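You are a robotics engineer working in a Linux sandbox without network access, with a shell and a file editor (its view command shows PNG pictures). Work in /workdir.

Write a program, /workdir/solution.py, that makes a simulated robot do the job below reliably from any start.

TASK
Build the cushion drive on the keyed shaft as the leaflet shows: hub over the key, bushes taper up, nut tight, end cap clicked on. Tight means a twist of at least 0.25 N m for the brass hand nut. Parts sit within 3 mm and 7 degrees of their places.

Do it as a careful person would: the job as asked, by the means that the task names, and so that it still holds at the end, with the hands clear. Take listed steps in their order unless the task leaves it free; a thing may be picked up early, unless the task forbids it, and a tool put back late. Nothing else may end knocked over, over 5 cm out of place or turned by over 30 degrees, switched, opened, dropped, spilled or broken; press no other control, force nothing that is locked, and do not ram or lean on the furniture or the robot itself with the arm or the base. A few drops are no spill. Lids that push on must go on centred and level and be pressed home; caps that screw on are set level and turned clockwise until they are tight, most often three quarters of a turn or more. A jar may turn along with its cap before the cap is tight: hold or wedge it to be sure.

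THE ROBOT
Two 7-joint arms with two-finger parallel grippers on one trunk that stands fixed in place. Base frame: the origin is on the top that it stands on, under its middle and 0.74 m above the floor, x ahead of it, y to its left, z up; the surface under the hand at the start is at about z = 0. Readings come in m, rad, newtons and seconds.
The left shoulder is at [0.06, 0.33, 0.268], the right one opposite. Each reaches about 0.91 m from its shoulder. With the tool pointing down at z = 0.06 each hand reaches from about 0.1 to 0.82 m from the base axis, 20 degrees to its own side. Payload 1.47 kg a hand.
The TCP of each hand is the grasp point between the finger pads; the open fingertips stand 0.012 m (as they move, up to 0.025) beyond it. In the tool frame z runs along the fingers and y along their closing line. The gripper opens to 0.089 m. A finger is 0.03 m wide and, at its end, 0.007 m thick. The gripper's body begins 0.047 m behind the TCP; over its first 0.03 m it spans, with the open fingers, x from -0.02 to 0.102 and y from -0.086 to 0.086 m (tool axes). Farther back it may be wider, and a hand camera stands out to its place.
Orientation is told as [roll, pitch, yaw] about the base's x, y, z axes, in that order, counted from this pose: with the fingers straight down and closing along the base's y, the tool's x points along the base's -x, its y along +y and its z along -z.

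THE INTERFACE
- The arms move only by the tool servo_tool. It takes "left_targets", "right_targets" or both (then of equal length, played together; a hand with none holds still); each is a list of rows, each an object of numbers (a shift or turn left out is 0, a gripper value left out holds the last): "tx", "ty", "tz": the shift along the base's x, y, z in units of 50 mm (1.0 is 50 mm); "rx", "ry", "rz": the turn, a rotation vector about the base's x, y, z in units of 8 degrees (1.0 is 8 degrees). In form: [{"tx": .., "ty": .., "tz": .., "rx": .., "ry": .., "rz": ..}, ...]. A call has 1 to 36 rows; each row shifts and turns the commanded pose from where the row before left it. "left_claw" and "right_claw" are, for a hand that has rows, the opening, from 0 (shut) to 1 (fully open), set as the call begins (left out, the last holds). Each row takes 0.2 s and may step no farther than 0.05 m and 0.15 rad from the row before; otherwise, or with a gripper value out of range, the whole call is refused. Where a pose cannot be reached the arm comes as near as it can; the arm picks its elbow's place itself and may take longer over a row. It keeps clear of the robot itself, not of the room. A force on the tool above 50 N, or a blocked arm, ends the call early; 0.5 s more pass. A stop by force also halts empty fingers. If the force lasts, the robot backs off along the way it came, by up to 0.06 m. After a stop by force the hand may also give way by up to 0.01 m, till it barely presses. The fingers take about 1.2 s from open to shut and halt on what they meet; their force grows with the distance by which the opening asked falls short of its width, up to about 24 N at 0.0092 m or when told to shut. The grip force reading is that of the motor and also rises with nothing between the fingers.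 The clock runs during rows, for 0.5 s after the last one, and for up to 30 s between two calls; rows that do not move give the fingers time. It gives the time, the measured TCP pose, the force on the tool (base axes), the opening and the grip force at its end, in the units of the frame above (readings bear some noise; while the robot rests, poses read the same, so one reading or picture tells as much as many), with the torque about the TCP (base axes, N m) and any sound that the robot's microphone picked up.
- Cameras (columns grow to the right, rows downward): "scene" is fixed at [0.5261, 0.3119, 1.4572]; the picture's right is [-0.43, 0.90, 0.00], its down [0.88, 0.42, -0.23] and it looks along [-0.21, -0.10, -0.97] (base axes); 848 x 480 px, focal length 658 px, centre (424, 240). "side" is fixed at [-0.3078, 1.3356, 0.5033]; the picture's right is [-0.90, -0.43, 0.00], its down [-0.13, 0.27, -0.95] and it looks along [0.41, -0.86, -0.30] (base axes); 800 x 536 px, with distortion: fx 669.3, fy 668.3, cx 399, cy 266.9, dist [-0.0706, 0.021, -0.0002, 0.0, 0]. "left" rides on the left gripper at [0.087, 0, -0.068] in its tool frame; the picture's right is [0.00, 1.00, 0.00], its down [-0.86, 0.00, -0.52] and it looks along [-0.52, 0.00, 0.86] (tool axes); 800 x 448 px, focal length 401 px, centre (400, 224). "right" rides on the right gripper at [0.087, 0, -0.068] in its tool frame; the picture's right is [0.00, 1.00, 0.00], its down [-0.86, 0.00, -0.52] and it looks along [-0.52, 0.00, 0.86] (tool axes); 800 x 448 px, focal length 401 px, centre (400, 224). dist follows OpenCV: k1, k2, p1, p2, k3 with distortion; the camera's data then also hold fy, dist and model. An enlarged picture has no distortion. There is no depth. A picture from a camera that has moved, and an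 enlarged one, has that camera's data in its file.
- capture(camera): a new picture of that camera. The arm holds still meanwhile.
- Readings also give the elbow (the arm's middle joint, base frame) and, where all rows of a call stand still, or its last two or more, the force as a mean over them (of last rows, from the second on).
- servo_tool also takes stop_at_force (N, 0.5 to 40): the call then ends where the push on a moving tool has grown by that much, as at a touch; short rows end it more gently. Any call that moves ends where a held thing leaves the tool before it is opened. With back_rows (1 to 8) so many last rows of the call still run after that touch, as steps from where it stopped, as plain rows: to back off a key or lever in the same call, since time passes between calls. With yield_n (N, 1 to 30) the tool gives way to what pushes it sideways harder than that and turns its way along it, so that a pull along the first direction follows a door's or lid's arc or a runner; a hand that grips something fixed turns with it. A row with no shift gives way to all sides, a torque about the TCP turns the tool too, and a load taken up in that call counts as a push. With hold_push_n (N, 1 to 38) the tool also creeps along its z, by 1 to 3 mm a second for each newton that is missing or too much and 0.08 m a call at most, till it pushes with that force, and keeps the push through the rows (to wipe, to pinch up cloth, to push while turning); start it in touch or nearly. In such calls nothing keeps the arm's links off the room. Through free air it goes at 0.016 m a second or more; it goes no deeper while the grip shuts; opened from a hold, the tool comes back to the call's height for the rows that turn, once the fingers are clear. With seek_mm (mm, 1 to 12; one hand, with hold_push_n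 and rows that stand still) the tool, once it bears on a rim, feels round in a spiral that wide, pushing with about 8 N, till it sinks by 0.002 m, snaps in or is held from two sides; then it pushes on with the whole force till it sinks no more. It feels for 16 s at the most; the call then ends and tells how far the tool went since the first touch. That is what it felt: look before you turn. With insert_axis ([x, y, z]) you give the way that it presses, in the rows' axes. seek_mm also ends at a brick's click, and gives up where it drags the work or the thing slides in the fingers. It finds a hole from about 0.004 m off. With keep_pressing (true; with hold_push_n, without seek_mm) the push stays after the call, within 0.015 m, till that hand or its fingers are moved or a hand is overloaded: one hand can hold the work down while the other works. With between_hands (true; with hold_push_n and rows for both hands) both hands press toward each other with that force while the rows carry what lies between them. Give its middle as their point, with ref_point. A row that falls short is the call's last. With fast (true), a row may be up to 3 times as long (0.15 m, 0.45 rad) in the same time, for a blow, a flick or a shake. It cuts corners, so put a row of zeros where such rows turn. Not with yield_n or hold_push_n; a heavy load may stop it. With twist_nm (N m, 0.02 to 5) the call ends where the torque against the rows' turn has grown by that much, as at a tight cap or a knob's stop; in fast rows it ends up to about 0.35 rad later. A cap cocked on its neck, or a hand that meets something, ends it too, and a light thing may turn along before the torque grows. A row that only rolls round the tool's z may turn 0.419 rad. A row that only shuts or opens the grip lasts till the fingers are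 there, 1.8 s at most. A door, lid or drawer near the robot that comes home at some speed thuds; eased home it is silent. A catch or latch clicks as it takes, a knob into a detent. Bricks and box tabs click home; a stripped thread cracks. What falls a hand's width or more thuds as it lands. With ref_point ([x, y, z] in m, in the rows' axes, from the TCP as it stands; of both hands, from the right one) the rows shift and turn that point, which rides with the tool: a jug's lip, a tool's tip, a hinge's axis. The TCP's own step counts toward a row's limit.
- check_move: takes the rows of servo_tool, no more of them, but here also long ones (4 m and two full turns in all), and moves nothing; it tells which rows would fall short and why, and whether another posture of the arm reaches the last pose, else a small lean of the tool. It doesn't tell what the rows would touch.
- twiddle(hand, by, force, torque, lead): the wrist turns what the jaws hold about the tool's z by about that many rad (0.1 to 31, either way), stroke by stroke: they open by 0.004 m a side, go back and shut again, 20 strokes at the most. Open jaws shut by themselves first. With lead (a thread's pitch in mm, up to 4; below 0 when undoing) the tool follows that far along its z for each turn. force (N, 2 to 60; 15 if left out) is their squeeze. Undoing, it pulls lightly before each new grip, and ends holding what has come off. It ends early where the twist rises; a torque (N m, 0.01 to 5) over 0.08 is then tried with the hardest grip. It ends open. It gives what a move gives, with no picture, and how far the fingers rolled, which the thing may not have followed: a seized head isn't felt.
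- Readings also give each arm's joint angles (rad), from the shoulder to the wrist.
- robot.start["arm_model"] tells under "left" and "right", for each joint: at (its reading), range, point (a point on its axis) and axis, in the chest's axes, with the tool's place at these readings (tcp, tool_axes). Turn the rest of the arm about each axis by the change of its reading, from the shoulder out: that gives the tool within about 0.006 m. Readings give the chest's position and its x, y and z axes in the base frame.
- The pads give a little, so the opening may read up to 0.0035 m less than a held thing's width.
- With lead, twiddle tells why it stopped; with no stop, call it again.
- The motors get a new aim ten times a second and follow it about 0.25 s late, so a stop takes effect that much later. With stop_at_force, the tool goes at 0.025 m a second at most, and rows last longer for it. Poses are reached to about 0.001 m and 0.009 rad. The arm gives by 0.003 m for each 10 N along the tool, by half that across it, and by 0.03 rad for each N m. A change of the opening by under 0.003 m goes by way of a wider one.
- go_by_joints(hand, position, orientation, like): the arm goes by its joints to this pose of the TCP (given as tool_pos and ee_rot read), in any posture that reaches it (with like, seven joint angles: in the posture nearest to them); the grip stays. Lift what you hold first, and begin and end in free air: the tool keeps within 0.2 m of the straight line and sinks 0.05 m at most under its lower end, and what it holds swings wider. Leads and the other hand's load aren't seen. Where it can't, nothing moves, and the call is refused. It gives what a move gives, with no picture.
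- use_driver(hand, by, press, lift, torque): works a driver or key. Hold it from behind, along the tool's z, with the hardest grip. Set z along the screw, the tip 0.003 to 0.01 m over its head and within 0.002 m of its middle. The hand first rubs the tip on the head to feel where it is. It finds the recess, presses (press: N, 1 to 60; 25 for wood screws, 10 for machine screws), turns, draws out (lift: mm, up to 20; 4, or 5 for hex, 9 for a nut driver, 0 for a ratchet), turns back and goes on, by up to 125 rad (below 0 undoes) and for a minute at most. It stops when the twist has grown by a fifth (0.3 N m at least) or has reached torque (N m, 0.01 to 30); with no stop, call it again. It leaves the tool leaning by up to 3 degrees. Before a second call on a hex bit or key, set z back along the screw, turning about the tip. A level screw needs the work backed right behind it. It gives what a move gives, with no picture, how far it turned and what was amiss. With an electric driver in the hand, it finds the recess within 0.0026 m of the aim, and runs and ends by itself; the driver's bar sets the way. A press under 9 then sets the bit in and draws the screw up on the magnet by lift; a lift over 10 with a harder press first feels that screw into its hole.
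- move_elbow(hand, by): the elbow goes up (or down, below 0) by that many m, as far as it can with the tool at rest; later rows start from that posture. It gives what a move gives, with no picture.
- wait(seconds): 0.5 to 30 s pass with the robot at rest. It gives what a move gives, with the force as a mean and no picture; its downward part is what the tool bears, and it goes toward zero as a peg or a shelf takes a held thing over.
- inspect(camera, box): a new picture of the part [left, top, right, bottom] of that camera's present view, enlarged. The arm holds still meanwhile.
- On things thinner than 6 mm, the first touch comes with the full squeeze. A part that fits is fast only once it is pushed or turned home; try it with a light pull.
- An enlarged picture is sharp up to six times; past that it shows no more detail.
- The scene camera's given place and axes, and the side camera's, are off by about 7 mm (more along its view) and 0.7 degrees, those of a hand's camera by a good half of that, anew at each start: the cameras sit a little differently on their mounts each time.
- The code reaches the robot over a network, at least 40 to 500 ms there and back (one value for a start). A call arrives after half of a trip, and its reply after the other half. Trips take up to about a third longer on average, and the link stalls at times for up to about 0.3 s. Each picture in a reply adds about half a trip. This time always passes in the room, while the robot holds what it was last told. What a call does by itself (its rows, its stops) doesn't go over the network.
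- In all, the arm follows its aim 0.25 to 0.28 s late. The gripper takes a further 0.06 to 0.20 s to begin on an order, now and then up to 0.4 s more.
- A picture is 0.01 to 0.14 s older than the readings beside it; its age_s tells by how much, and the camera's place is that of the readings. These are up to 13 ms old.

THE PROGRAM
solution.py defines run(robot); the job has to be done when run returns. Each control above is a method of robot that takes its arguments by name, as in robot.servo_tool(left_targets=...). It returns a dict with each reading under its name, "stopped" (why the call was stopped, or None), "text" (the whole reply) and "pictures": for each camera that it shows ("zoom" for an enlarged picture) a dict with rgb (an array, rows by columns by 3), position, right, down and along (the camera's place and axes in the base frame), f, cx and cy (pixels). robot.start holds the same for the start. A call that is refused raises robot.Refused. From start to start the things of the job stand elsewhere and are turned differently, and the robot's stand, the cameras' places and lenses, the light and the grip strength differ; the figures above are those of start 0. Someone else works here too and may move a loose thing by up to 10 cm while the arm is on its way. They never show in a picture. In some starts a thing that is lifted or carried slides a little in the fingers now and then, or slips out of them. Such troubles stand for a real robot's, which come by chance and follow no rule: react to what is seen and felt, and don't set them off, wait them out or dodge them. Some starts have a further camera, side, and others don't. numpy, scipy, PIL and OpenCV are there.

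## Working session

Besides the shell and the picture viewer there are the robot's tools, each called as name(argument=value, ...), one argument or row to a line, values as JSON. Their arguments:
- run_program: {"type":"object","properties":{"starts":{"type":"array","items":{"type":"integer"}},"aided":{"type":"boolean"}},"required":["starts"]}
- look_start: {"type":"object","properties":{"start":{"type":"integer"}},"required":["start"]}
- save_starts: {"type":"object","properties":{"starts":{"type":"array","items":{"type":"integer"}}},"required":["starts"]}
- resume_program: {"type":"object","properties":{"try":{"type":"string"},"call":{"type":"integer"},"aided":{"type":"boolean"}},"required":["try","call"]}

Start 0 reads:
clock: 0.0
left_tool_pos: [0.3924, 0.2458, 0.3187]
left_ee_rot: [0.0, 0.0, 0.0]
left_force: [0.3, -0.6, 0.3]
left_moment: [0.02, 0.0, 0.0]
left_width: 0.0892
left_gripper_force: 0.0
left_joint angles: [1.29, -0.707, -0.742, 2.197, -0.456, 1.511, -2.433]
left_elbow: [0.0494, 0.4925, 0.516]
right_tool_pos: [0.383, -0.0822, 0.4171]
right_ee_rot: [0.0, 0.0, 0.0]
right_force: [1.0, -0.1, 0.1]
right_moment: [0.0, 0.02, -0.02]
right_width: 0.0886
right_gripper_force: 0.2
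right_joint angles: [0.682, -0.197, -0.024, 1.707, -0.005, 1.632, -2.484]
right_elbow: [0.0538, -0.3332, 0.5651]
chest position: [-0.0001, 0.0, 0.2681]
chest axes: [[1.0, 0.0, 0.0], [0.0, 1.0, 0.0], [0.0, 0.0, 1.0]]
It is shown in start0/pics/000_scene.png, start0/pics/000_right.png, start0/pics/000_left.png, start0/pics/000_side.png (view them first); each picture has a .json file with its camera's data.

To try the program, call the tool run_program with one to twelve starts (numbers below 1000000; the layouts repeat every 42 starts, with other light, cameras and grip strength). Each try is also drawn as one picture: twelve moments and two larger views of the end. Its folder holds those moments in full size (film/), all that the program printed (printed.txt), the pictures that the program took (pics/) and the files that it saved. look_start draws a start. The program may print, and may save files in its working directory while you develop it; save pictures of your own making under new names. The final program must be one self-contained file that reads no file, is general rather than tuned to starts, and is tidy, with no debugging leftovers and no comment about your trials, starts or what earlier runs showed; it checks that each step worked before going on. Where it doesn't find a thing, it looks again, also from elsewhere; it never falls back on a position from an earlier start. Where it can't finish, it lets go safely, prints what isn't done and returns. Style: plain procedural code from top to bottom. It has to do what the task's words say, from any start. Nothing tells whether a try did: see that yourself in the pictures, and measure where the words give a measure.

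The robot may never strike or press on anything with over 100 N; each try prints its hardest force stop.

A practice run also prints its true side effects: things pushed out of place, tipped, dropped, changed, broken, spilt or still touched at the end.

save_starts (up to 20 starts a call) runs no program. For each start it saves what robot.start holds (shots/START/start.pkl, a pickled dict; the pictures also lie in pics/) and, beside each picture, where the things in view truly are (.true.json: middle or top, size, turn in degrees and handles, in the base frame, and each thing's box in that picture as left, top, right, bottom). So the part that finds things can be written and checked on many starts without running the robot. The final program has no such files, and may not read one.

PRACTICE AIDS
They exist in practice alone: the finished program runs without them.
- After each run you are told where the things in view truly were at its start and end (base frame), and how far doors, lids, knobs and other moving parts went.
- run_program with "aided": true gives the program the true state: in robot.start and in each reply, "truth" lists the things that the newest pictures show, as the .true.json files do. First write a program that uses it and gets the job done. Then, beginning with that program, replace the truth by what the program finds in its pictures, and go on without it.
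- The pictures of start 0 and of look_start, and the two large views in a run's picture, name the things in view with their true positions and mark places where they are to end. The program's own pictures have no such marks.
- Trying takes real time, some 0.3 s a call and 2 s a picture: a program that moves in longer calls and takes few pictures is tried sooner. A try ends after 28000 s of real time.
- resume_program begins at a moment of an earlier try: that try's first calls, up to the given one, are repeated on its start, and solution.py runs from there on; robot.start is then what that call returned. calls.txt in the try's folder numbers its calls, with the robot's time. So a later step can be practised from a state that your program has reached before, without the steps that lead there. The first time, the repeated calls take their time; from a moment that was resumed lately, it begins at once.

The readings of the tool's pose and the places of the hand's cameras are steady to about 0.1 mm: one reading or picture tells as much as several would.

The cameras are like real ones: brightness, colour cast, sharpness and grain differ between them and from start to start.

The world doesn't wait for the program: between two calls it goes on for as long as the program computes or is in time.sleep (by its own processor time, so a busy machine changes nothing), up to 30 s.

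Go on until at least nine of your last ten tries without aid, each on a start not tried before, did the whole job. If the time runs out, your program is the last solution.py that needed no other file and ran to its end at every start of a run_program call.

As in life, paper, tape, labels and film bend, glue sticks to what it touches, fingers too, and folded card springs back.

```bash
cd /workdir; ls -laR . | head -50; cat start0/pics/*.json; nproc; free -g; python3 --version
```

```text
.:
total 16
drwxr-xr-x  4 agent agent 4096 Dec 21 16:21 .
drwxr-xr-x 22 root  root  4096 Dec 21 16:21 ..
drwxr-xr-x  2 agent agent 4096 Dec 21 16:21 pics
drwxr-xr-x  3 agent agent 4096 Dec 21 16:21 start0

./pics:
total 8
drwxr-xr-x 2 agent agent 4096 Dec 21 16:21 .
drwxr-xr-x 4 agent agent 4096 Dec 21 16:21 ..

./start0:
total 12
drwxr-xr-x 3 agent agent 4096 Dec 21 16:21 .
drwxr-xr-x 4 agent agent 4096 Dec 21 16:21 ..
drwxr-xr-x 2 agent agent 4096 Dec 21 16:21 pics

./start0/pics:
total 1956
drwxr-xr-x 2 agent agent   4096 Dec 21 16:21 .
drwxr-xr-x 3 agent agent   4096 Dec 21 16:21 ..
-rw-r--r-- 1 agent agent    192 Jan  1  1970 000_left.json
-rw-r--r-- 1 agent agent 444613 Jan  1  1970 000_left.png
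-rw-r--r-- 1 agent agent    196 Jan  1  1970 000_right.json
-rw-r--r-- 1 agent agent 459330 Jan  1  1970 000_right.png
-rw-r--r-- 1 agent agent    198 Jan  1  1970 000_scene.json
-rw-r--r-- 1 agent agent 526092 Jan  1  1970 000_scene.png
-rw-r--r-- 1 agent agent    275 Jan  1  1970 000_side.json
-rw-r--r-- 1 agent agent 538418 Jan  1  1970 000_side.png
{"position": [0.3051, 0.2459, 0.3861], "right": [-0.0018, 1.0, 0.0006], "down": [0.856, 0.0012, 0.517], "along": [0.5169, 0.0015, -0.856], "f": 400.8, "cx": 400.0, "cy": 224.0, "age_s": 0.082}{"position": [0.2961, -0.0826, 0.4859], "right": [-0.0014, 1.0, 0.0008], "down": [0.8565, 0.0008, 0.5162], "along": [0.5162, 0.0015, -0.8565], "f": 400.8, "cx": 400.0, "cy": 224.0, "age_s": 0.072}{"position": [0.5261, 0.3119, 1.4572], "right": [-0.4274, 0.9041, 0.0], "down": [0.8799, 0.4159, -0.2298], "along": [-0.2077, -0.0982, -0.9732], "f": 658.4, "cx": 424.0, "cy": 240.0, "age_s": 0.086}{"position": [-0.3078, 1.3356, 0.5033], "right": [-0.9041, -0.4274, 0.0], "down": [-0.1277, 0.2701, -0.9543], "along": [0.4078, -0.8628, -0.2987], "f": 669.3, "cx": 399.0, "cy": 266.9, "fy": 668.3, "dist": [-0.0706, 0.021, -0.0002, 0.0, 0], "model": "radial", "age_s": 0.089}2
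               total        used        free      shared  buff/cache   available
Mem:               3           0           3           0           0           3
Swap:              0           0           0
Python 3.13.15
```

View /workdir/start0/pics/000_scene.png

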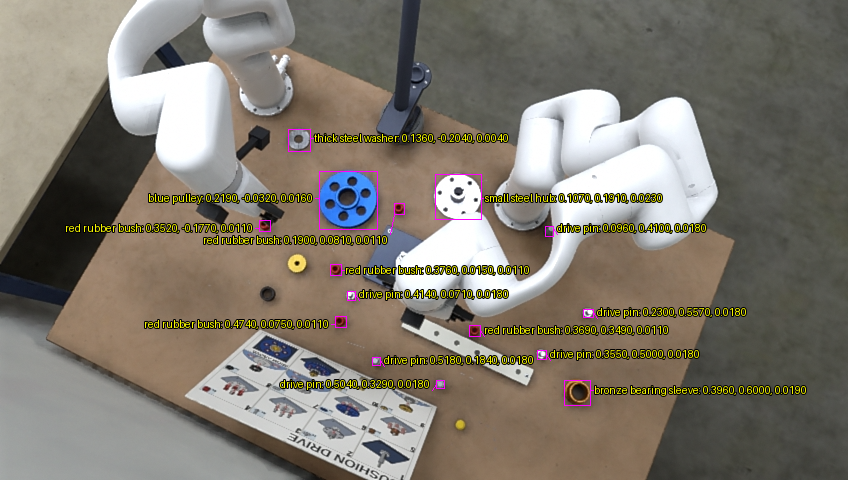

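View /workdir/start0/pics/000_right.png

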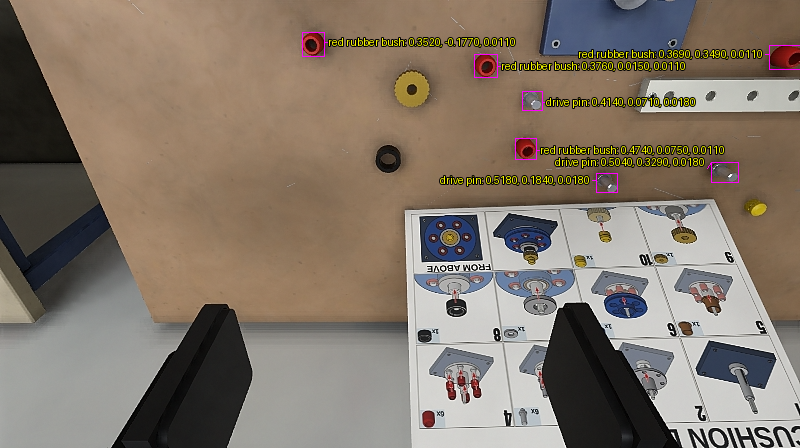

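View /workdir/start0/pics/000_left.png

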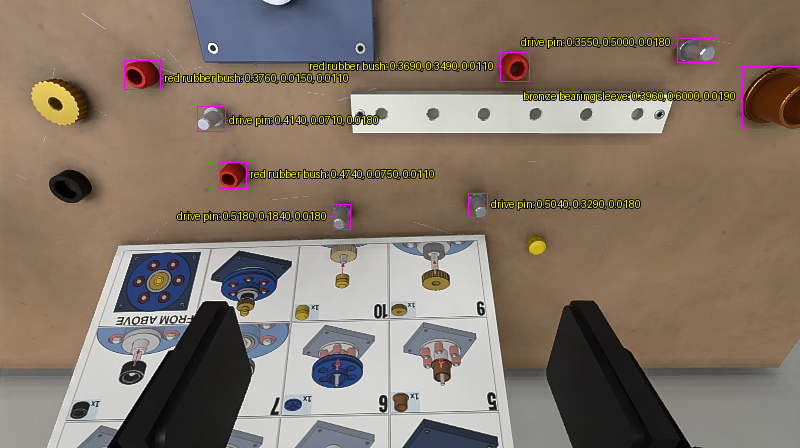

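View /workdir/start0/pics/000_side.png

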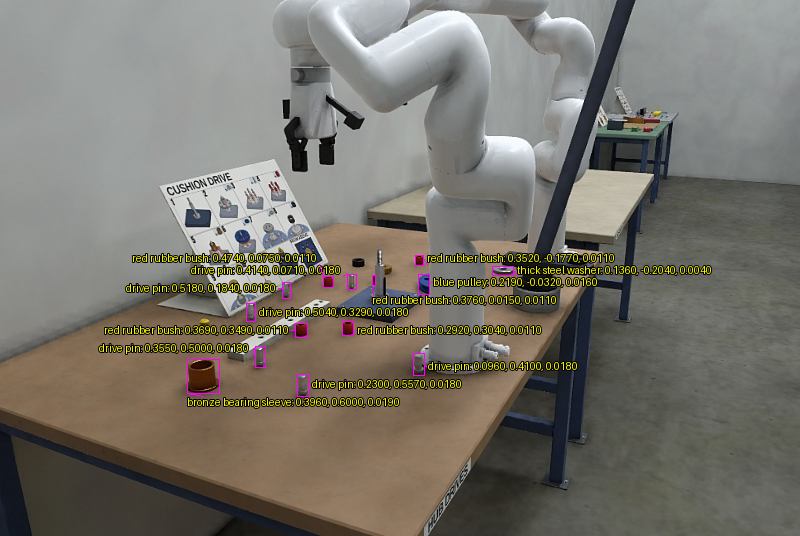

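save_starts(
  starts=[0,1,2,3,4,5,6,7,8,9,10,11,12,13,14,15,16,17,18,19],
)

```text
shots/0: start.pkl, pics/000_scene.true.json, pics/000_right.true.json, pics/000_left.true.json, pics/000_side.true.json
shots/1: start.pkl, pics/000_scene.true.json, pics/000_right.true.json, pics/000_left.true.json, pics/000_side.true.json
shots/2: start.pkl, pics/000_scene.true.json, pics/000_right.true.json, pics/000_left.true.json, pics/000_side.true.json
shots/3: start.pkl, pics/000_scene.true.json, pics/000_right.true.json, pics/000_left.true.json, pics/000_side.true.json
shots/4: start.pkl, pics/000_scene.true.json, pics/000_right.true.json, pics/000_left.true.json, pics/000_side.true.json
shots/5: start.pkl, pics/000_scene.true.json, pics/000_right.true.json, pics/000_left.true.json, pics/000_side.true.json
shots/6: start.pkl, pics/000_scene.true.json, pics/000_right.true.json, pics/000_left.true.json, pics/000_side.true.json
shots/7: start.pkl, pics/000_scene.true.json, pics/000_right.true.json, pics/000_left.true.json, pics/000_side.true.json
shots/8: start.pkl, pics/000_scene.true.json, pics/000_right.true.json, pics/000_left.true.json, pics/000_side.true.json
shots/9: start.pkl, pics/000_scene.true.json, pics/000_right.true.json, pics/000_left.true.json, pics/000_side.true.json
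shots/10: start.pkl, pics/000_scene.true.json, pics/000_right.true.json, pics/000_left.true.json, pics/000_side.true.json
shots/11: start.pkl, pics/000_scene.true.json, pics/000_right.true.json, pics/000_left.true.json, pics/000_side.true.json
shots/12: start.pkl, pics/000_scene.true.json, pics/000_right.true.json, pics/000_left.true.json, pics/000_side.true.json
shots/13: start.pkl, pics/000_scene.true.json, pics/000_right.true.json, pics/000_left.true.json, pics/000_side.true.json
shots/14: start.pkl, pics/000_scene.true.json, pics/000_right.true.json, pics/000_left.true.json, pics/000_side.true.json
shots/15: start.pkl, pics/000_scene.true.json, pics/000_right.true.json, pics/000_left.true.json, pics/000_side.true.json
shots/16: start.pkl, pics/000_scene.true.json, pics/000_right.true.json, pics/000_left.true.json, pics/000_side.true.json
shots/17: start.pkl, pics/000_scene.true.json, pics/000_right.true.json, pics/000_left.true.json, pics/000_side.true.json
shots/18: start.pkl, pics/000_scene.true.json, pics/000_right.true.json, pics/000_left.true.json, pics/000_side.true.json
shots/19: start.pkl, pics/000_scene.true.json, pics/000_right.true.json, pics/000_left.true.json, pics/000_side.true.json
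```

```bash
cd /workdir; ls shots shots/0 shots/0/pics; cat shots/0/pics/*scene*.true.json; pip list 2>/dev/null
```

```text
shots:
0
1
10
11
12
13
14
15
16
17
18
19
2
3
4
5
6
7
8
9

shots/0:
pics
start.pkl

shots/0/pics:
000_left.json
000_left.png
000_left.true.json
000_right.json
000_right.png
000_right.true.json
000_scene.json
000_scene.png
000_scene.true.json
000_side.json
000_side.png
000_side.true.json
{"time_s": 0.0, "things": [{"name": "small steel hub", "centre": [0.107, 0.191, 0.023], "size": [0.106, 0.106, 0.046], "yaw": -137.0, "tilt": 0, "foot_top_z": [0.0, 0.047], "box": [435, 174, 481, 219]}, {"name": "drive pin", "centre": [0.414, 0.071, 0.018], "size": [0.018, 0.018, 0.036], "yaw": 148.0, "tilt": 0, "foot_top_z": [0.0, 0.036], "box": [347, 291, 355, 300]}, {"name": "red rubber bush", "centre": [0.369, 0.349, 0.011], "size": [0.022, 0.022, 0.021], "yaw": 19.0, "tilt": 0, "foot_top_z": [0.0, 0.021], "box": [469, 325, 480, 336]}, {"name": "drive pin", "centre": [0.504, 0.329, 0.018], "size": [0.018, 0.018, 0.036], "yaw": -37.0, "tilt": 0, "foot_top_z": [0.0, 0.036], "box": [436, 380, 444, 388]}, {"name": "red rubber bush", "centre": [0.376, 0.015, 0.011], "size": [0.022, 0.022, 0.021], "yaw": 22.0, "tilt": 0, "foot_top_z": [0.0, 0.021], "box": [330, 264, 341, 275]}, {"name": "drive pin", "centre": [0.355, 0.5, 0.018], "size": [0.018, 0.018, 0.036], "yaw": 110.0, "tilt": 0, "foot_top_z": [0.0, 0.036], "box": [537, 350, 546, 359]}, {"name": "red rubber bush", "centre": [0.474, 0.075, 0.011], "size": [0.022, 0.022, 0.021], "yaw": 148.0, "tilt": 0, "foot_top_z": [0.0, 0.021], "box": [335, 316, 346, 327]}, {"name": "drive pin", "centre": [0.096, 0.41, 0.018], "size": [0.018, 0.018, 0.036], "yaw": -54.0, "tilt": 0, "foot_top_z": [0.0, 0.036], "box": [545, 226,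 553, 236]}, {"name": "red rubber bush", "centre": [0.19, 0.081, 0.011], "size": [0.022, 0.022, 0.021], "yaw": 65.0, "tilt": 0, "foot_top_z": [0.0, 0.021], "box": [394, 203, 404, 214]}, {"name": "drive pin", "centre": [0.23, 0.557, 0.018], "size": [0.018, 0.018, 0.036], "yaw": -100.0, "tilt": 0, "foot_top_z": [0.0, 0.036], "box": [583, 309, 593, 317]}, {"name": "red rubber bush", "centre": [0.292, 0.304, 0.011], "size": [0.022, 0.022, 0.021], "yaw": 107.0, "tilt": 0, "foot_top_z": [0.0, 0.021]}, {"name": "drive pin", "centre": [0.518, 0.184, 0.018], "size": [0.018, 0.018, 0.036], "yaw": -168.0, "tilt": 0, "foot_top_z": [0.0, 0.036], "box": [372, 357, 380, 365]}, {"name": "red rubber bush", "centre": [0.352, -0.177, 0.011], "size": [0.022, 0.022, 0.021], "yaw": -124.0, "tilt": 0, "foot_top_z": [0.0, 0.021], "box": [259, 220, 270, 231]}, {"name": "bronze bearing sleeve", "centre": [0.396, 0.6, 0.019], "size": [0.052, 0.052, 0.038], "yaw": 110.0, "tilt": 0, "foot_top_z": [0.0, 0.038], "box": [564, 380, 590, 405]}, {"name": "blue pulley", "centre": [0.219, -0.032, 0.016], "size": [0.132, 0.132, 0.032], "yaw": 13.0, "tilt": 0, "foot_top_z": [0.0, 0.033], "box": [319, 171, 377, 229]}, {"name": "thick steel washer", "centre": [0.136, -0.204, 0.004], "size": [0.052, 0.052, 0.008], "yaw": 18.0, "tilt": 0, "foot_top_z": [0.0, 0.008], "box": [288, 129, 310, 151]}]}
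```

save_starts(
  starts=[20,21,22,23,24,25,26,27,28,29],
)

```text
shots/20: start.pkl, pics/000_scene.true.json, pics/000_right.true.json, pics/000_left.true.json, pics/000_side.true.json
shots/21: start.pkl, pics/000_scene.true.json, pics/000_right.true.json, pics/000_left.true.json, pics/000_side.true.json
shots/22: start.pkl, pics/000_scene.true.json, pics/000_right.true.json, pics/000_left.true.json, pics/000_side.true.json
shots/23: start.pkl, pics/000_scene.true.json, pics/000_right.true.json, pics/000_left.true.json, pics/000_side.true.json
shots/24: start.pkl, pics/000_scene.true.json, pics/000_right.true.json, pics/000_left.true.json, pics/000_side.true.json
shots/25: start.pkl, pics/000_scene.true.json, pics/000_right.true.json, pics/000_left.true.json, pics/000_side.true.json
shots/26: start.pkl, pics/000_scene.true.json, pics/000_right.true.json, pics/000_left.true.json, pics/000_side.true.json
shots/27: start.pkl, pics/000_scene.true.json, pics/000_right.true.json, pics/000_left.true.json, pics/000_side.true.json
shots/28: start.pkl, pics/000_scene.true.json, pics/000_right.true.json, pics/000_left.true.json, pics/000_side.true.json
shots/29: start.pkl, pics/000_scene.true.json, pics/000_right.true.json, pics/000_left.true.json, pics/000_side.true.json
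```

```bash
cd /workdir; python3 -c "
import pickle,json,numpy as np,cv2,scipy,PIL
print(np.__version__,cv2.__version__,scipy.__version__,PIL.__version__)
d=pickle.load(open('shots/0/start.pkl','rb'))
for k,v in d.items():
    if k=='pictures':
        for c,p in v.items(): print(c,{a:(b if a!='rgb' else b.shape) for a,b in p.items()})
    else: print(k,repr(v))
"
python3 - <<'E'
import json,glob
for s in range(20):
    names={}
    for f in glob.glob(f'/workdir/shots/{s}/pics/*.true.json'):
        for t in json.load(open(f))['things']:
            names.setdefault((t['name'],tuple(t['size'])),set()).add(tuple(t['centre']))
    print(s,{k:len(v) for k,v in names.items()})
E
```

```text
2.3.5 4.12.0 1.16.1 12.3.0
stopped None
text 'clock: 0.0\nleft_tool_pos: [0.3924, 0.2458, 0.3187]\nleft_ee_rot: [0.0, 0.0, 0.0]\nleft_force: [0.3, -0.6, 0.3]\nleft_moment: [0.02, 0.0, 0.0]\nleft_width: 0.0892\nleft_gripper_force: 0.0\nleft_joint angles: [1.29, -0.707, -0.742, 2.197, -0.456, 1.511, -2.433]\nleft_elbow: [0.0494, 0.4925, 0.516]\nright_tool_pos: [0.383, -0.0822, 0.4171]\nright_ee_rot: [0.0, 0.0, 0.0]\nright_force: [1.0, -0.1, 0.1]\nright_moment: [0.0, 0.02, -0.02]\nright_width: 0.0886\nright_gripper_force: 0.2\nright_joint angles: [0.682, -0.197, -0.024, 1.707, -0.005, 1.632, -2.484]\nright_elbow: [0.0538, -0.3332, 0.5651]\nchest position: [-0.0001, 0.0, 0.2681]\nchest axes: [[1.0, 0.0, 0.0], [0.0, 1.0, 0.0], [0.0, 0.0, 1.0]]'
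clock 0.0
left_tool_pos [0.3924, 0.2458, 0.3187]
left_ee_rot [0.0, 0.0, 0.0]
left_force [0.3, -0.6, 0.3]
left_moment [0.02, 0.0, 0.0]
left_width 0.0892
left_gripper_force 0.0
left_joint angles [1.29, -0.707, -0.742, 2.197, -0.456, 1.511, -2.433]
left_elbow [0.0494, 0.4925, 0.516]
right_tool_pos [0.383, -0.0822, 0.4171]
right_ee_rot [0.0, 0.0, 0.0]
right_force [1.0, -0.1, 0.1]
right_moment [0.0, 0.02, -0.02]
right_width 0.0886
right_gripper_force 0.2
right_joint angles [0.682, -0.197, -0.024, 1.707, -0.005, 1.632, -2.484]
right_elbow [0.0538, -0.3332, 0.5651]
chest position [-0.0001, 0.0, 0.2681]
chest axes [[1.0, 0.0, 0.0], [0.0, 1.0, 0.0], [0.0, 0.0, 1.0]]
scene {'position': array([0.5261, 0.3119, 1.4572]), 'right': array([-0.4274,  0.9041,  0.    ]), 'down': array([ 0.8799,  0.4159, -0.2298]), 'along': array([-0.2077, -0.0982, -0.9732]), 'f': 658.4, 'cx': 424.0, 'cy': 240.0, 'age_s': 0.086, 'rgb': (480, 848, 3)}
right {'position': array([ 0.2961, -0.0826,  0.4859]), 'right': array([-1.4e-03,  1.0e+00,  8.0e-04]), 'down': array([8.565e-01, 8.000e-04, 5.162e-01]), 'along': array([ 0.5162,  0.0015, -0.8565]), 'f': 400.8, 'cx': 400.0, 'cy': 224.0, 'age_s': 0.072, 'rgb': (448, 800, 3)}
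left {'position': array([0.3051, 0.2459, 0.3861]), 'right': array([-1.8e-03,  1.0e+00,  6.0e-04]), 'down': array([0.856 , 0.0012, 0.517 ]), 'along': array([ 0.5169,  0.0015, -0.856 ]), 'f': 400.8, 'cx': 400.0, 'cy': 224.0, 'age_s': 0.082, 'rgb': (448, 800, 3)}
side {'position': array([-0.3078,  1.3356,  0.5033]), 'right': array([-0.9041, -0.4274,  0.    ]), 'down': array([-0.1277,  0.2701, -0.9543]), 'along': array([ 0.4078, -0.8628, -0.2987]), 'f': 669.3, 'cx': 399.0, 'cy': 266.9, 'fy': 668.3, 'dist': array([-0.0706,  0.021 , -0.0002,  0.    ,  0.    ]), 'model': 'radial', 'age_s': 0.089, 'rgb': (536, 800, 3)}
arm_model {'left': {'at': [1.28927, -0.70721, -0.74264, 2.19754, -0.45623, 1.51215, -2.43247], 'range': [[-3.05433, 3.05433], [-2.02458, 2.05949], [-3.05433, 3.05433], [-0.05236, 3.15905], [-3.05433, 3.05433], [-1.65806, 3.10669], [-3.05433, 3.05433]], 'point': [[0.06, 0.33, 0.0], [0.06, 0.33, 0.0], [0.0071, 0.5129, 0.2228], [0.0494, 0.4945, 0.2479], [0.3343, 0.2953, 0.2975], [0.3343, 0.2953, 0.2975], [0.3921, 0.2458, 0.2005]], 'axis': [[0.0, 0.0, -1.0], [0.9606, 0.2778, 0.0], [0.1805, -0.6241, -0.7602], [0.5649, 0.6985, -0.4394], [-0.758, 0.6496, 0.0581], [0.6507, 0.7593, 0.0005], [-0.0007, 0.0, 1.0]], 'slides': [False, False, False, False, False, False, False], 'tcp': [0.3922, 0.2458, 0.0507], 'tool_axes': [[-1.0, -0.0006, -0.0007], [-0.0006, 1.0, 0.0], [0.0007, 0.0, -1.0]]}, 'right': {'at': [0.68225, -0.19809, -0.02374, 1.70711, -0.00471, 1.63241, -2.48291], 'range': [[-3.05433, 3.05433], [-2.02458, 2.05949], [-3.05433, 3.05433], [-0.05236, 3.15905], [-3.05433, 3.05433], [-1.65806, 3.10669], [-3.05433, 3.05433]], 'point': [[0.06, -0.33, 0.0], [0.06, -0.33, 0.0], [0.0153, -0.3664, 0.2873], [0.056, -0.3349, 0.2976], [0.3228, -0.1289, 0.3961], [0.3228, -0.1289, 0.3961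], [0.3829, -0.0823, 0.2991]], 'axis': [[0.0, 0.0, 1.0], [-0.6306, 0.7761, 0.0], [-0.1527, -0.1241, 0.9805], [-0.6123, 0.7906, 0.0047], [0.7893, 0.6109, 0.0617], [-0.6121, 0.7908, -0.0001], [0.0001, 0.0, -1.0]], 'slides': [False, False, False, False, False, False, False], 'tcp': [0.3829, -0.0823, 0.1493], 'tool_axes': [[-1.0, 0.0001, -0.0001], [0.0001, 1.0, 0.0], [0.0001, 0.0, -1.0]]}}
0 {('small steel hub', (0.106, 0.106, 0.046)): 1, ('drive pin', (0.018, 0.018, 0.036)): 6, ('red rubber bush', (0.022, 0.022, 0.021)): 6, ('bronze bearing sleeve', (0.052, 0.052, 0.038)): 1, ('blue pulley', (0.132, 0.132, 0.032)): 1, ('thick steel washer', (0.052, 0.052, 0.008)): 1}
1 {('small steel hub', (0.106, 0.106, 0.046)): 1, ('drive pin', (0.018, 0.018, 0.036)): 6, ('red rubber bush', (0.022, 0.022, 0.021)): 6, ('bronze bearing sleeve', (0.052, 0.052, 0.038)): 1, ('blue pulley', (0.132, 0.132, 0.032)): 1, ('thick steel washer', (0.052, 0.052, 0.008)): 1}
2 {('small steel hub', (0.106, 0.106, 0.046)): 1, ('drive pin', (0.018, 0.018, 0.036)): 6, ('red rubber bush', (0.022, 0.022, 0.021)): 6, ('bronze bearing sleeve', (0.052, 0.052, 0.038)): 1, ('blue pulley', (0.132, 0.132, 0.032)): 1, ('thick steel washer', (0.052, 0.052, 0.008)): 1}
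3 {('small steel hub', (0.106, 0.106, 0.046)): 1, ('drive pin', (0.018, 0.018, 0.036)): 6, ('red rubber bush', (0.022, 0.022, 0.021)): 6, ('bronze bearing sleeve', (0.052, 0.052, 0.038)): 1, ('blue pulley', (0.132, 0.132, 0.032)): 1, ('thick steel washer', (0.052, 0.052, 0.008)): 1}
4 {('small steel hub', (0.106, 0.106, 0.046)): 1, ('drive pin', (0.018, 0.018, 0.036)): 6, ('red rubber bush', (0.022, 0.022, 0.021)): 6, ('bronze bearing sleeve', (0.052, 0.052, 0.038)): 1, ('blue pulley', (0.132, 0.132, 0.032)): 1, ('thick steel washer', (0.052, 0.052, 0.008)): 1}
5 {('small steel hub', (0.106, 0.106, 0.046)): 1, ('drive pin', (0.018, 0.018, 0.036)): 6, ('red rubber bush', (0.022, 0.022, 0.021)): 6, ('bronze bearing sleeve', (0.052, 0.052, 0.038)): 1, ('blue pulley', (0.132, 0.132, 0.032)): 1, ('thick steel washer', (0.052, 0.052, 0.008)): 1}
6 {('small steel hub', (0.106, 0.106, 0.046)): 1, ('drive pin', (0.018, 0.018, 0.036)): 6, ('red rubber bush', (0.022, 0.022, 0.021)): 6, ('bronze bearing sleeve', (0.052, 0.052, 0.038)): 1, ('blue pulley', (0.132, 0.132, 0.032)): 1, ('thick steel washer', (0.052, 0.052, 0.008)): 1}
7 {('small steel hub', (0.106, 0.106, 0.046)): 1, ('drive pin', (0.018, 0.018, 0.036)): 6, ('red rubber bush', (0.022, 0.022, 0.021)): 6, ('bronze bearing sleeve', (0.052, 0.052, 0.038)): 1, ('blue pulley', (0.132, 0.132, 0.032)): 1, ('thick steel washer', (0.052, 0.052, 0.008)): 1}
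8 {('small steel hub', (0.106, 0.106, 0.046)): 1, ('drive pin', (0.018, 0.018, 0.036)): 6, ('red rubber bush', (0.022, 0.022, 0.021)): 6, ('bronze bearing sleeve', (0.052, 0.052, 0.038)): 1, ('blue pulley', (0.132, 0.132, 0.032)): 1, ('thick steel washer', (0.052, 0.052, 0.008)): 1}
9 {('small steel hub', (0.106, 0.106, 0.046)): 1, ('drive pin', (0.018, 0.018, 0.036)): 6, ('red rubber bush', (0.022, 0.022, 0.021)): 6, ('bronze bearing sleeve', (0.052, 0.052, 0.038)): 1, ('blue pulley', (0.132, 0.132, 0.032)): 1, ('thick steel washer', (0.052, 0.052, 0.008)): 1}
10 {('small steel hub', (0.106, 0.106, 0.046)): 1, ('drive pin', (0.018, 0.018, 0.036)): 6, ('red rubber bush', (0.022, 0.022, 0.021)): 6, ('bronze bearing sleeve', (0.052, 0.052, 0.038)): 1, ('blue pulley', (0.132, 0.132, 0.032)): 1, ('thick steel washer', (0.052, 0.052, 0.008)): 1}
11 {('small steel hub', (0.106, 0.106, 0.046)): 1, ('drive pin', (0.018, 0.018, 0.036)): 6, ('red rubber bush', (0.022, 0.022, 0.021)): 6, ('bronze bearing sleeve', (0.052, 0.052, 0.038)): 1, ('blue pulley', (0.132, 0.132, 0.032)): 1, ('thick steel washer', (0.052, 0.052, 0.008)): 1}
12 {('small steel hub', (0.106, 0.106, 0.046)): 1, ('drive pin', (0.018, 0.018, 0.036)): 6, ('red rubber bush', (0.022, 0.022, 0.021)): 6, ('bronze bearing sleeve', (0.052, 0.052, 0.038)): 1, ('blue pulley', (0.132, 0.132, 0.032)): 1, ('thick steel washer', (0.052, 0.052, 0.008)): 1}
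13 {('small steel hub', (0.106, 0.106, 0.046)): 1, ('drive pin', (0.018, 0.018, 0.036)): 6, ('red rubber bush', (0.022, 0.022, 0.021)): 6, ('bronze bearing sleeve', (0.052, 0.052, 0.038)): 1, ('blue pulley', (0.132, 0.132, 0.032)): 1, ('thick steel washer', (0.052, 0.052, 0.008)): 1}
14 {('small steel hub', (0.106, 0.106, 0.046)): 1, ('drive pin', (0.018, 0.018, 0.036)): 6, ('red rubber bush', (0.022, 0.022, 0.021)): 6, ('bronze bearing sleeve', (0.052, 0.052, 0.038)): 1, ('blue pulley', (0.132, 0.132, 0.032)): 1, ('thick steel washer', (0.052, 0.052, 0.008)): 1}
15 {('small steel hub', (0.106, 0.106, 0.046)): 1, ('drive pin', (0.018, 0.018, 0.036)): 6, ('red rubber bush', (0.022, 0.022, 0.021)): 6, ('bronze bearing sleeve', (0.052, 0.052, 0.038)): 1, ('blue pulley', (0.132, 0.132, 0.032)): 1, ('thick steel washer', (0.052, 0.052, 0.008)): 1}
16 {('small steel hub', (0.106, 0.106, 0.046)): 1, ('drive pin', (0.018, 0.018, 0.036)): 6, ('red rubber bush', (0.022, 0.022, 0.021)): 6, ('bronze bearing sleeve', (0.052, 0.052, 0.038)): 1, ('blue pulley', (0.132, 0.132, 0.032)): 1, ('thick steel washer', (0.052, 0.052, 0.008)): 1}
17 {('small steel hub', (0.106, 0.106, 0.046)): 1, ('drive pin', (0.018, 0.018, 0.036)): 6, ('red rubber bush', (0.022, 0.022, 0.021)): 6, ('bronze bearing sleeve', (0.052, 0.052, 0.038)): 1, ('blue pulley', (0.132, 0.132, 0.032)): 1, ('thick steel washer', (0.052, 0.052, 0.008)): 1}
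18 {('small steel hub', (0.106, 0.106, 0.046)): 1, ('drive pin', (0.018, 0.018, 0.036)): 6, ('red rubber bush', (0.022, 0.022, 0.021)): 6, ('bronze bearing sleeve', (0.052, 0.052, 0.038)): 1, ('blue pulley', (0.132, 0.132, 0.032)): 1, ('thick steel washer', (0.052, 0.052, 0.008)): 1}
19 {('small steel hub', (0.106, 0.106, 0.046)): 1, ('drive pin', (0.018, 0.018, 0.036)): 6, ('red rubber bush', (0.022, 0.022, 0.021)): 6, ('bronze bearing sleeve', (0.052, 0.052, 0.038)): 1, ('blue pulley', (0.132, 0.132, 0.032)): 1, ('thick steel washer', (0.052, 0.052, 0.008)): 1}
```

```bash
cd /workdir; mkdir -p dev; python3 - <<'E'
import cv2,numpy as np
for g in range(3):
    ims=[cv2.imread(f'shots/{s}/pics/000_scene.png') for s in range(1+6*g,7+6*g)]
    print([i.shape for i in ims])
    m=np.vstack([np.hstack(ims[2*i:2*i+2]) for i in range(3)])
    cv2.imwrite(f'dev/m{g}.png',m)
E
```

```text
[(480, 848, 3), (480, 848, 3), (480, 848, 3), (480, 848, 3), (480, 848, 3), (480, 848, 3)]
[(480, 848, 3), (480, 848, 3), (480, 848, 3), (480, 848, 3), (480, 848, 3), (480, 848, 3)]
[(480, 848, 3), (480, 848, 3), (480, 848, 3), (480, 848, 3), (480, 848, 3), (480, 848, 3)]
```

View /workdir/dev/m0.png

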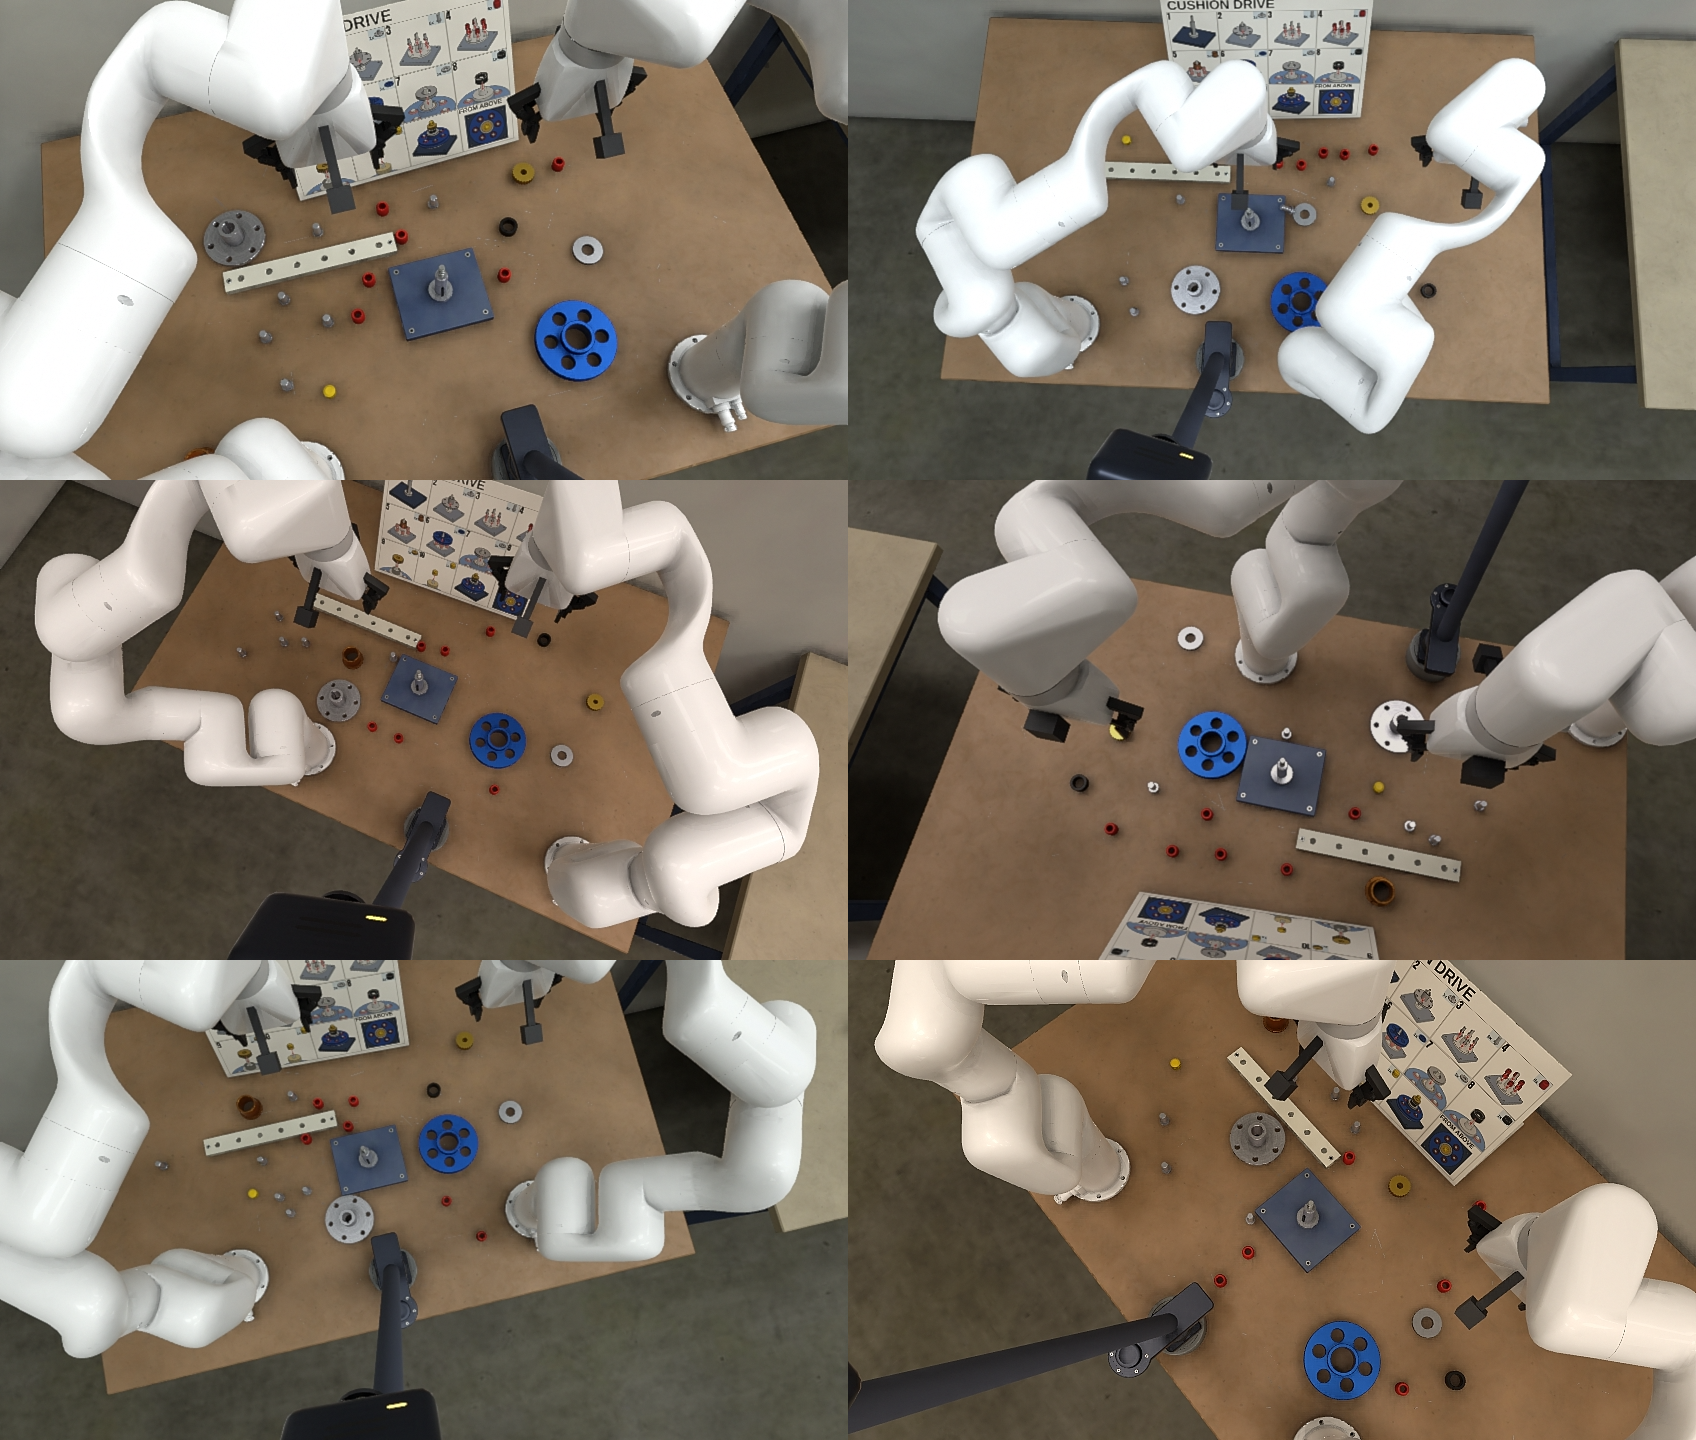

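View /workdir/dev/m1.png

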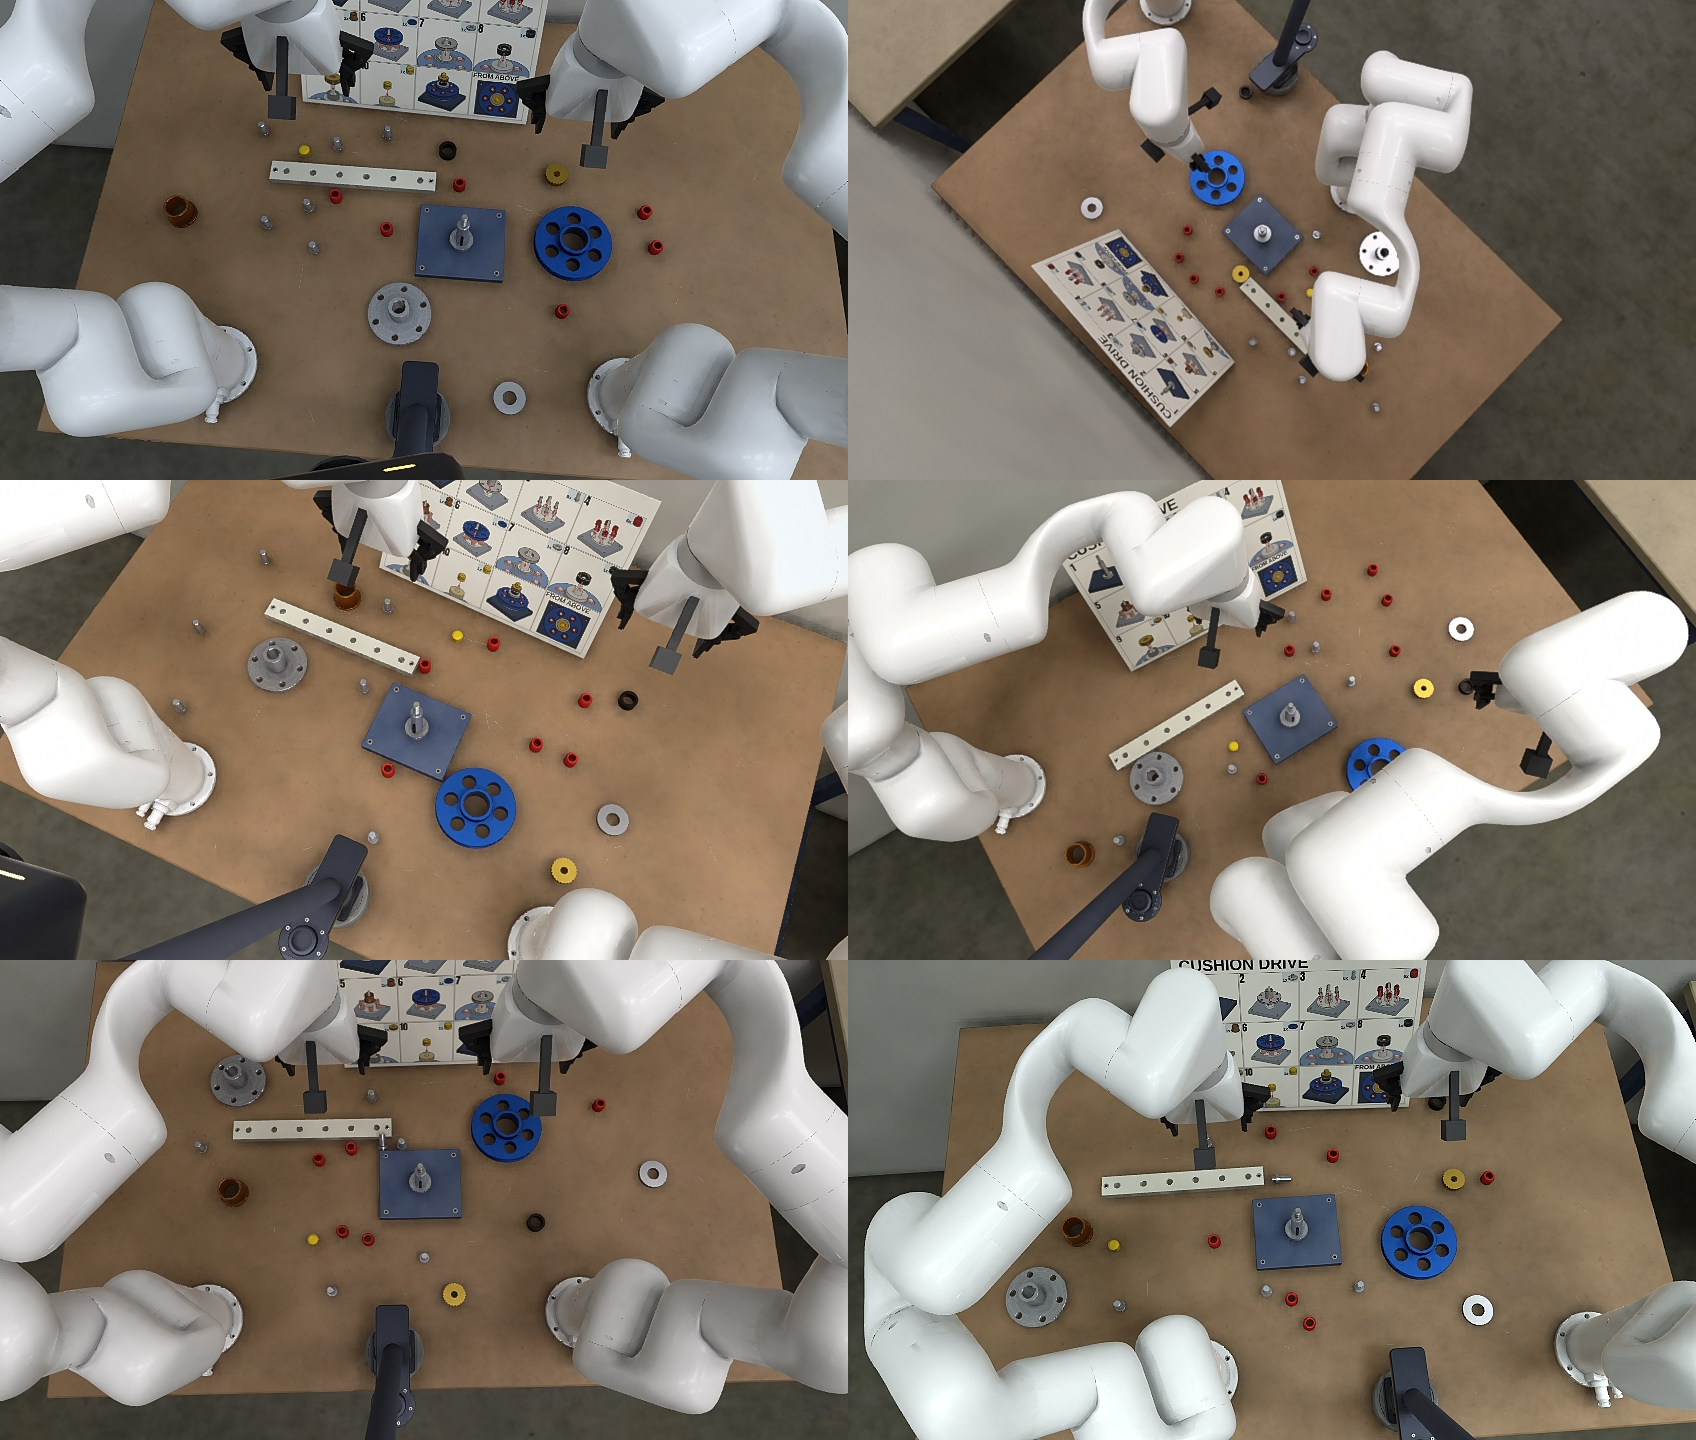

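save_starts(
  starts=[30,31,32,33,34,35,36,37,38,39,40,41],
)

```text
shots/30: start.pkl, pics/000_scene.true.json, pics/000_right.true.json, pics/000_left.true.json, pics/000_side.true.json
shots/31: start.pkl, pics/000_scene.true.json, pics/000_right.true.json, pics/000_left.true.json, pics/000_side.true.json
shots/32: start.pkl, pics/000_scene.true.json, pics/000_right.true.json, pics/000_left.true.json, pics/000_side.true.json
shots/33: start.pkl, pics/000_scene.true.json, pics/000_right.true.json, pics/000_left.true.json, pics/000_side.true.json
shots/34: start.pkl, pics/000_scene.true.json, pics/000_right.true.json, pics/000_left.true.json, pics/000_side.true.json
shots/35: start.pkl, pics/000_scene.true.json, pics/000_right.true.json, pics/000_left.true.json, pics/000_side.true.json
shots/36: start.pkl, pics/000_scene.true.json, pics/000_right.true.json, pics/000_left.true.json, pics/000_side.true.json
shots/37: start.pkl, pics/000_scene.true.json, pics/000_right.true.json, pics/000_left.true.json, pics/000_side.true.json
shots/38: start.pkl, pics/000_scene.true.json, pics/000_right.true.json, pics/000_left.true.json, pics/000_side.true.json
shots/39: start.pkl, pics/000_scene.true.json, pics/000_right.true.json, pics/000_left.true.json, pics/000_side.true.json
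shots/40: start.pkl, pics/000_scene.true.json, pics/000_right.true.json, pics/000_left.true.json, pics/000_side.true.json
shots/41: start.pkl, pics/000_scene.true.json, pics/000_right.true.json, pics/000_left.true.json, pics/000_side.true.json
```

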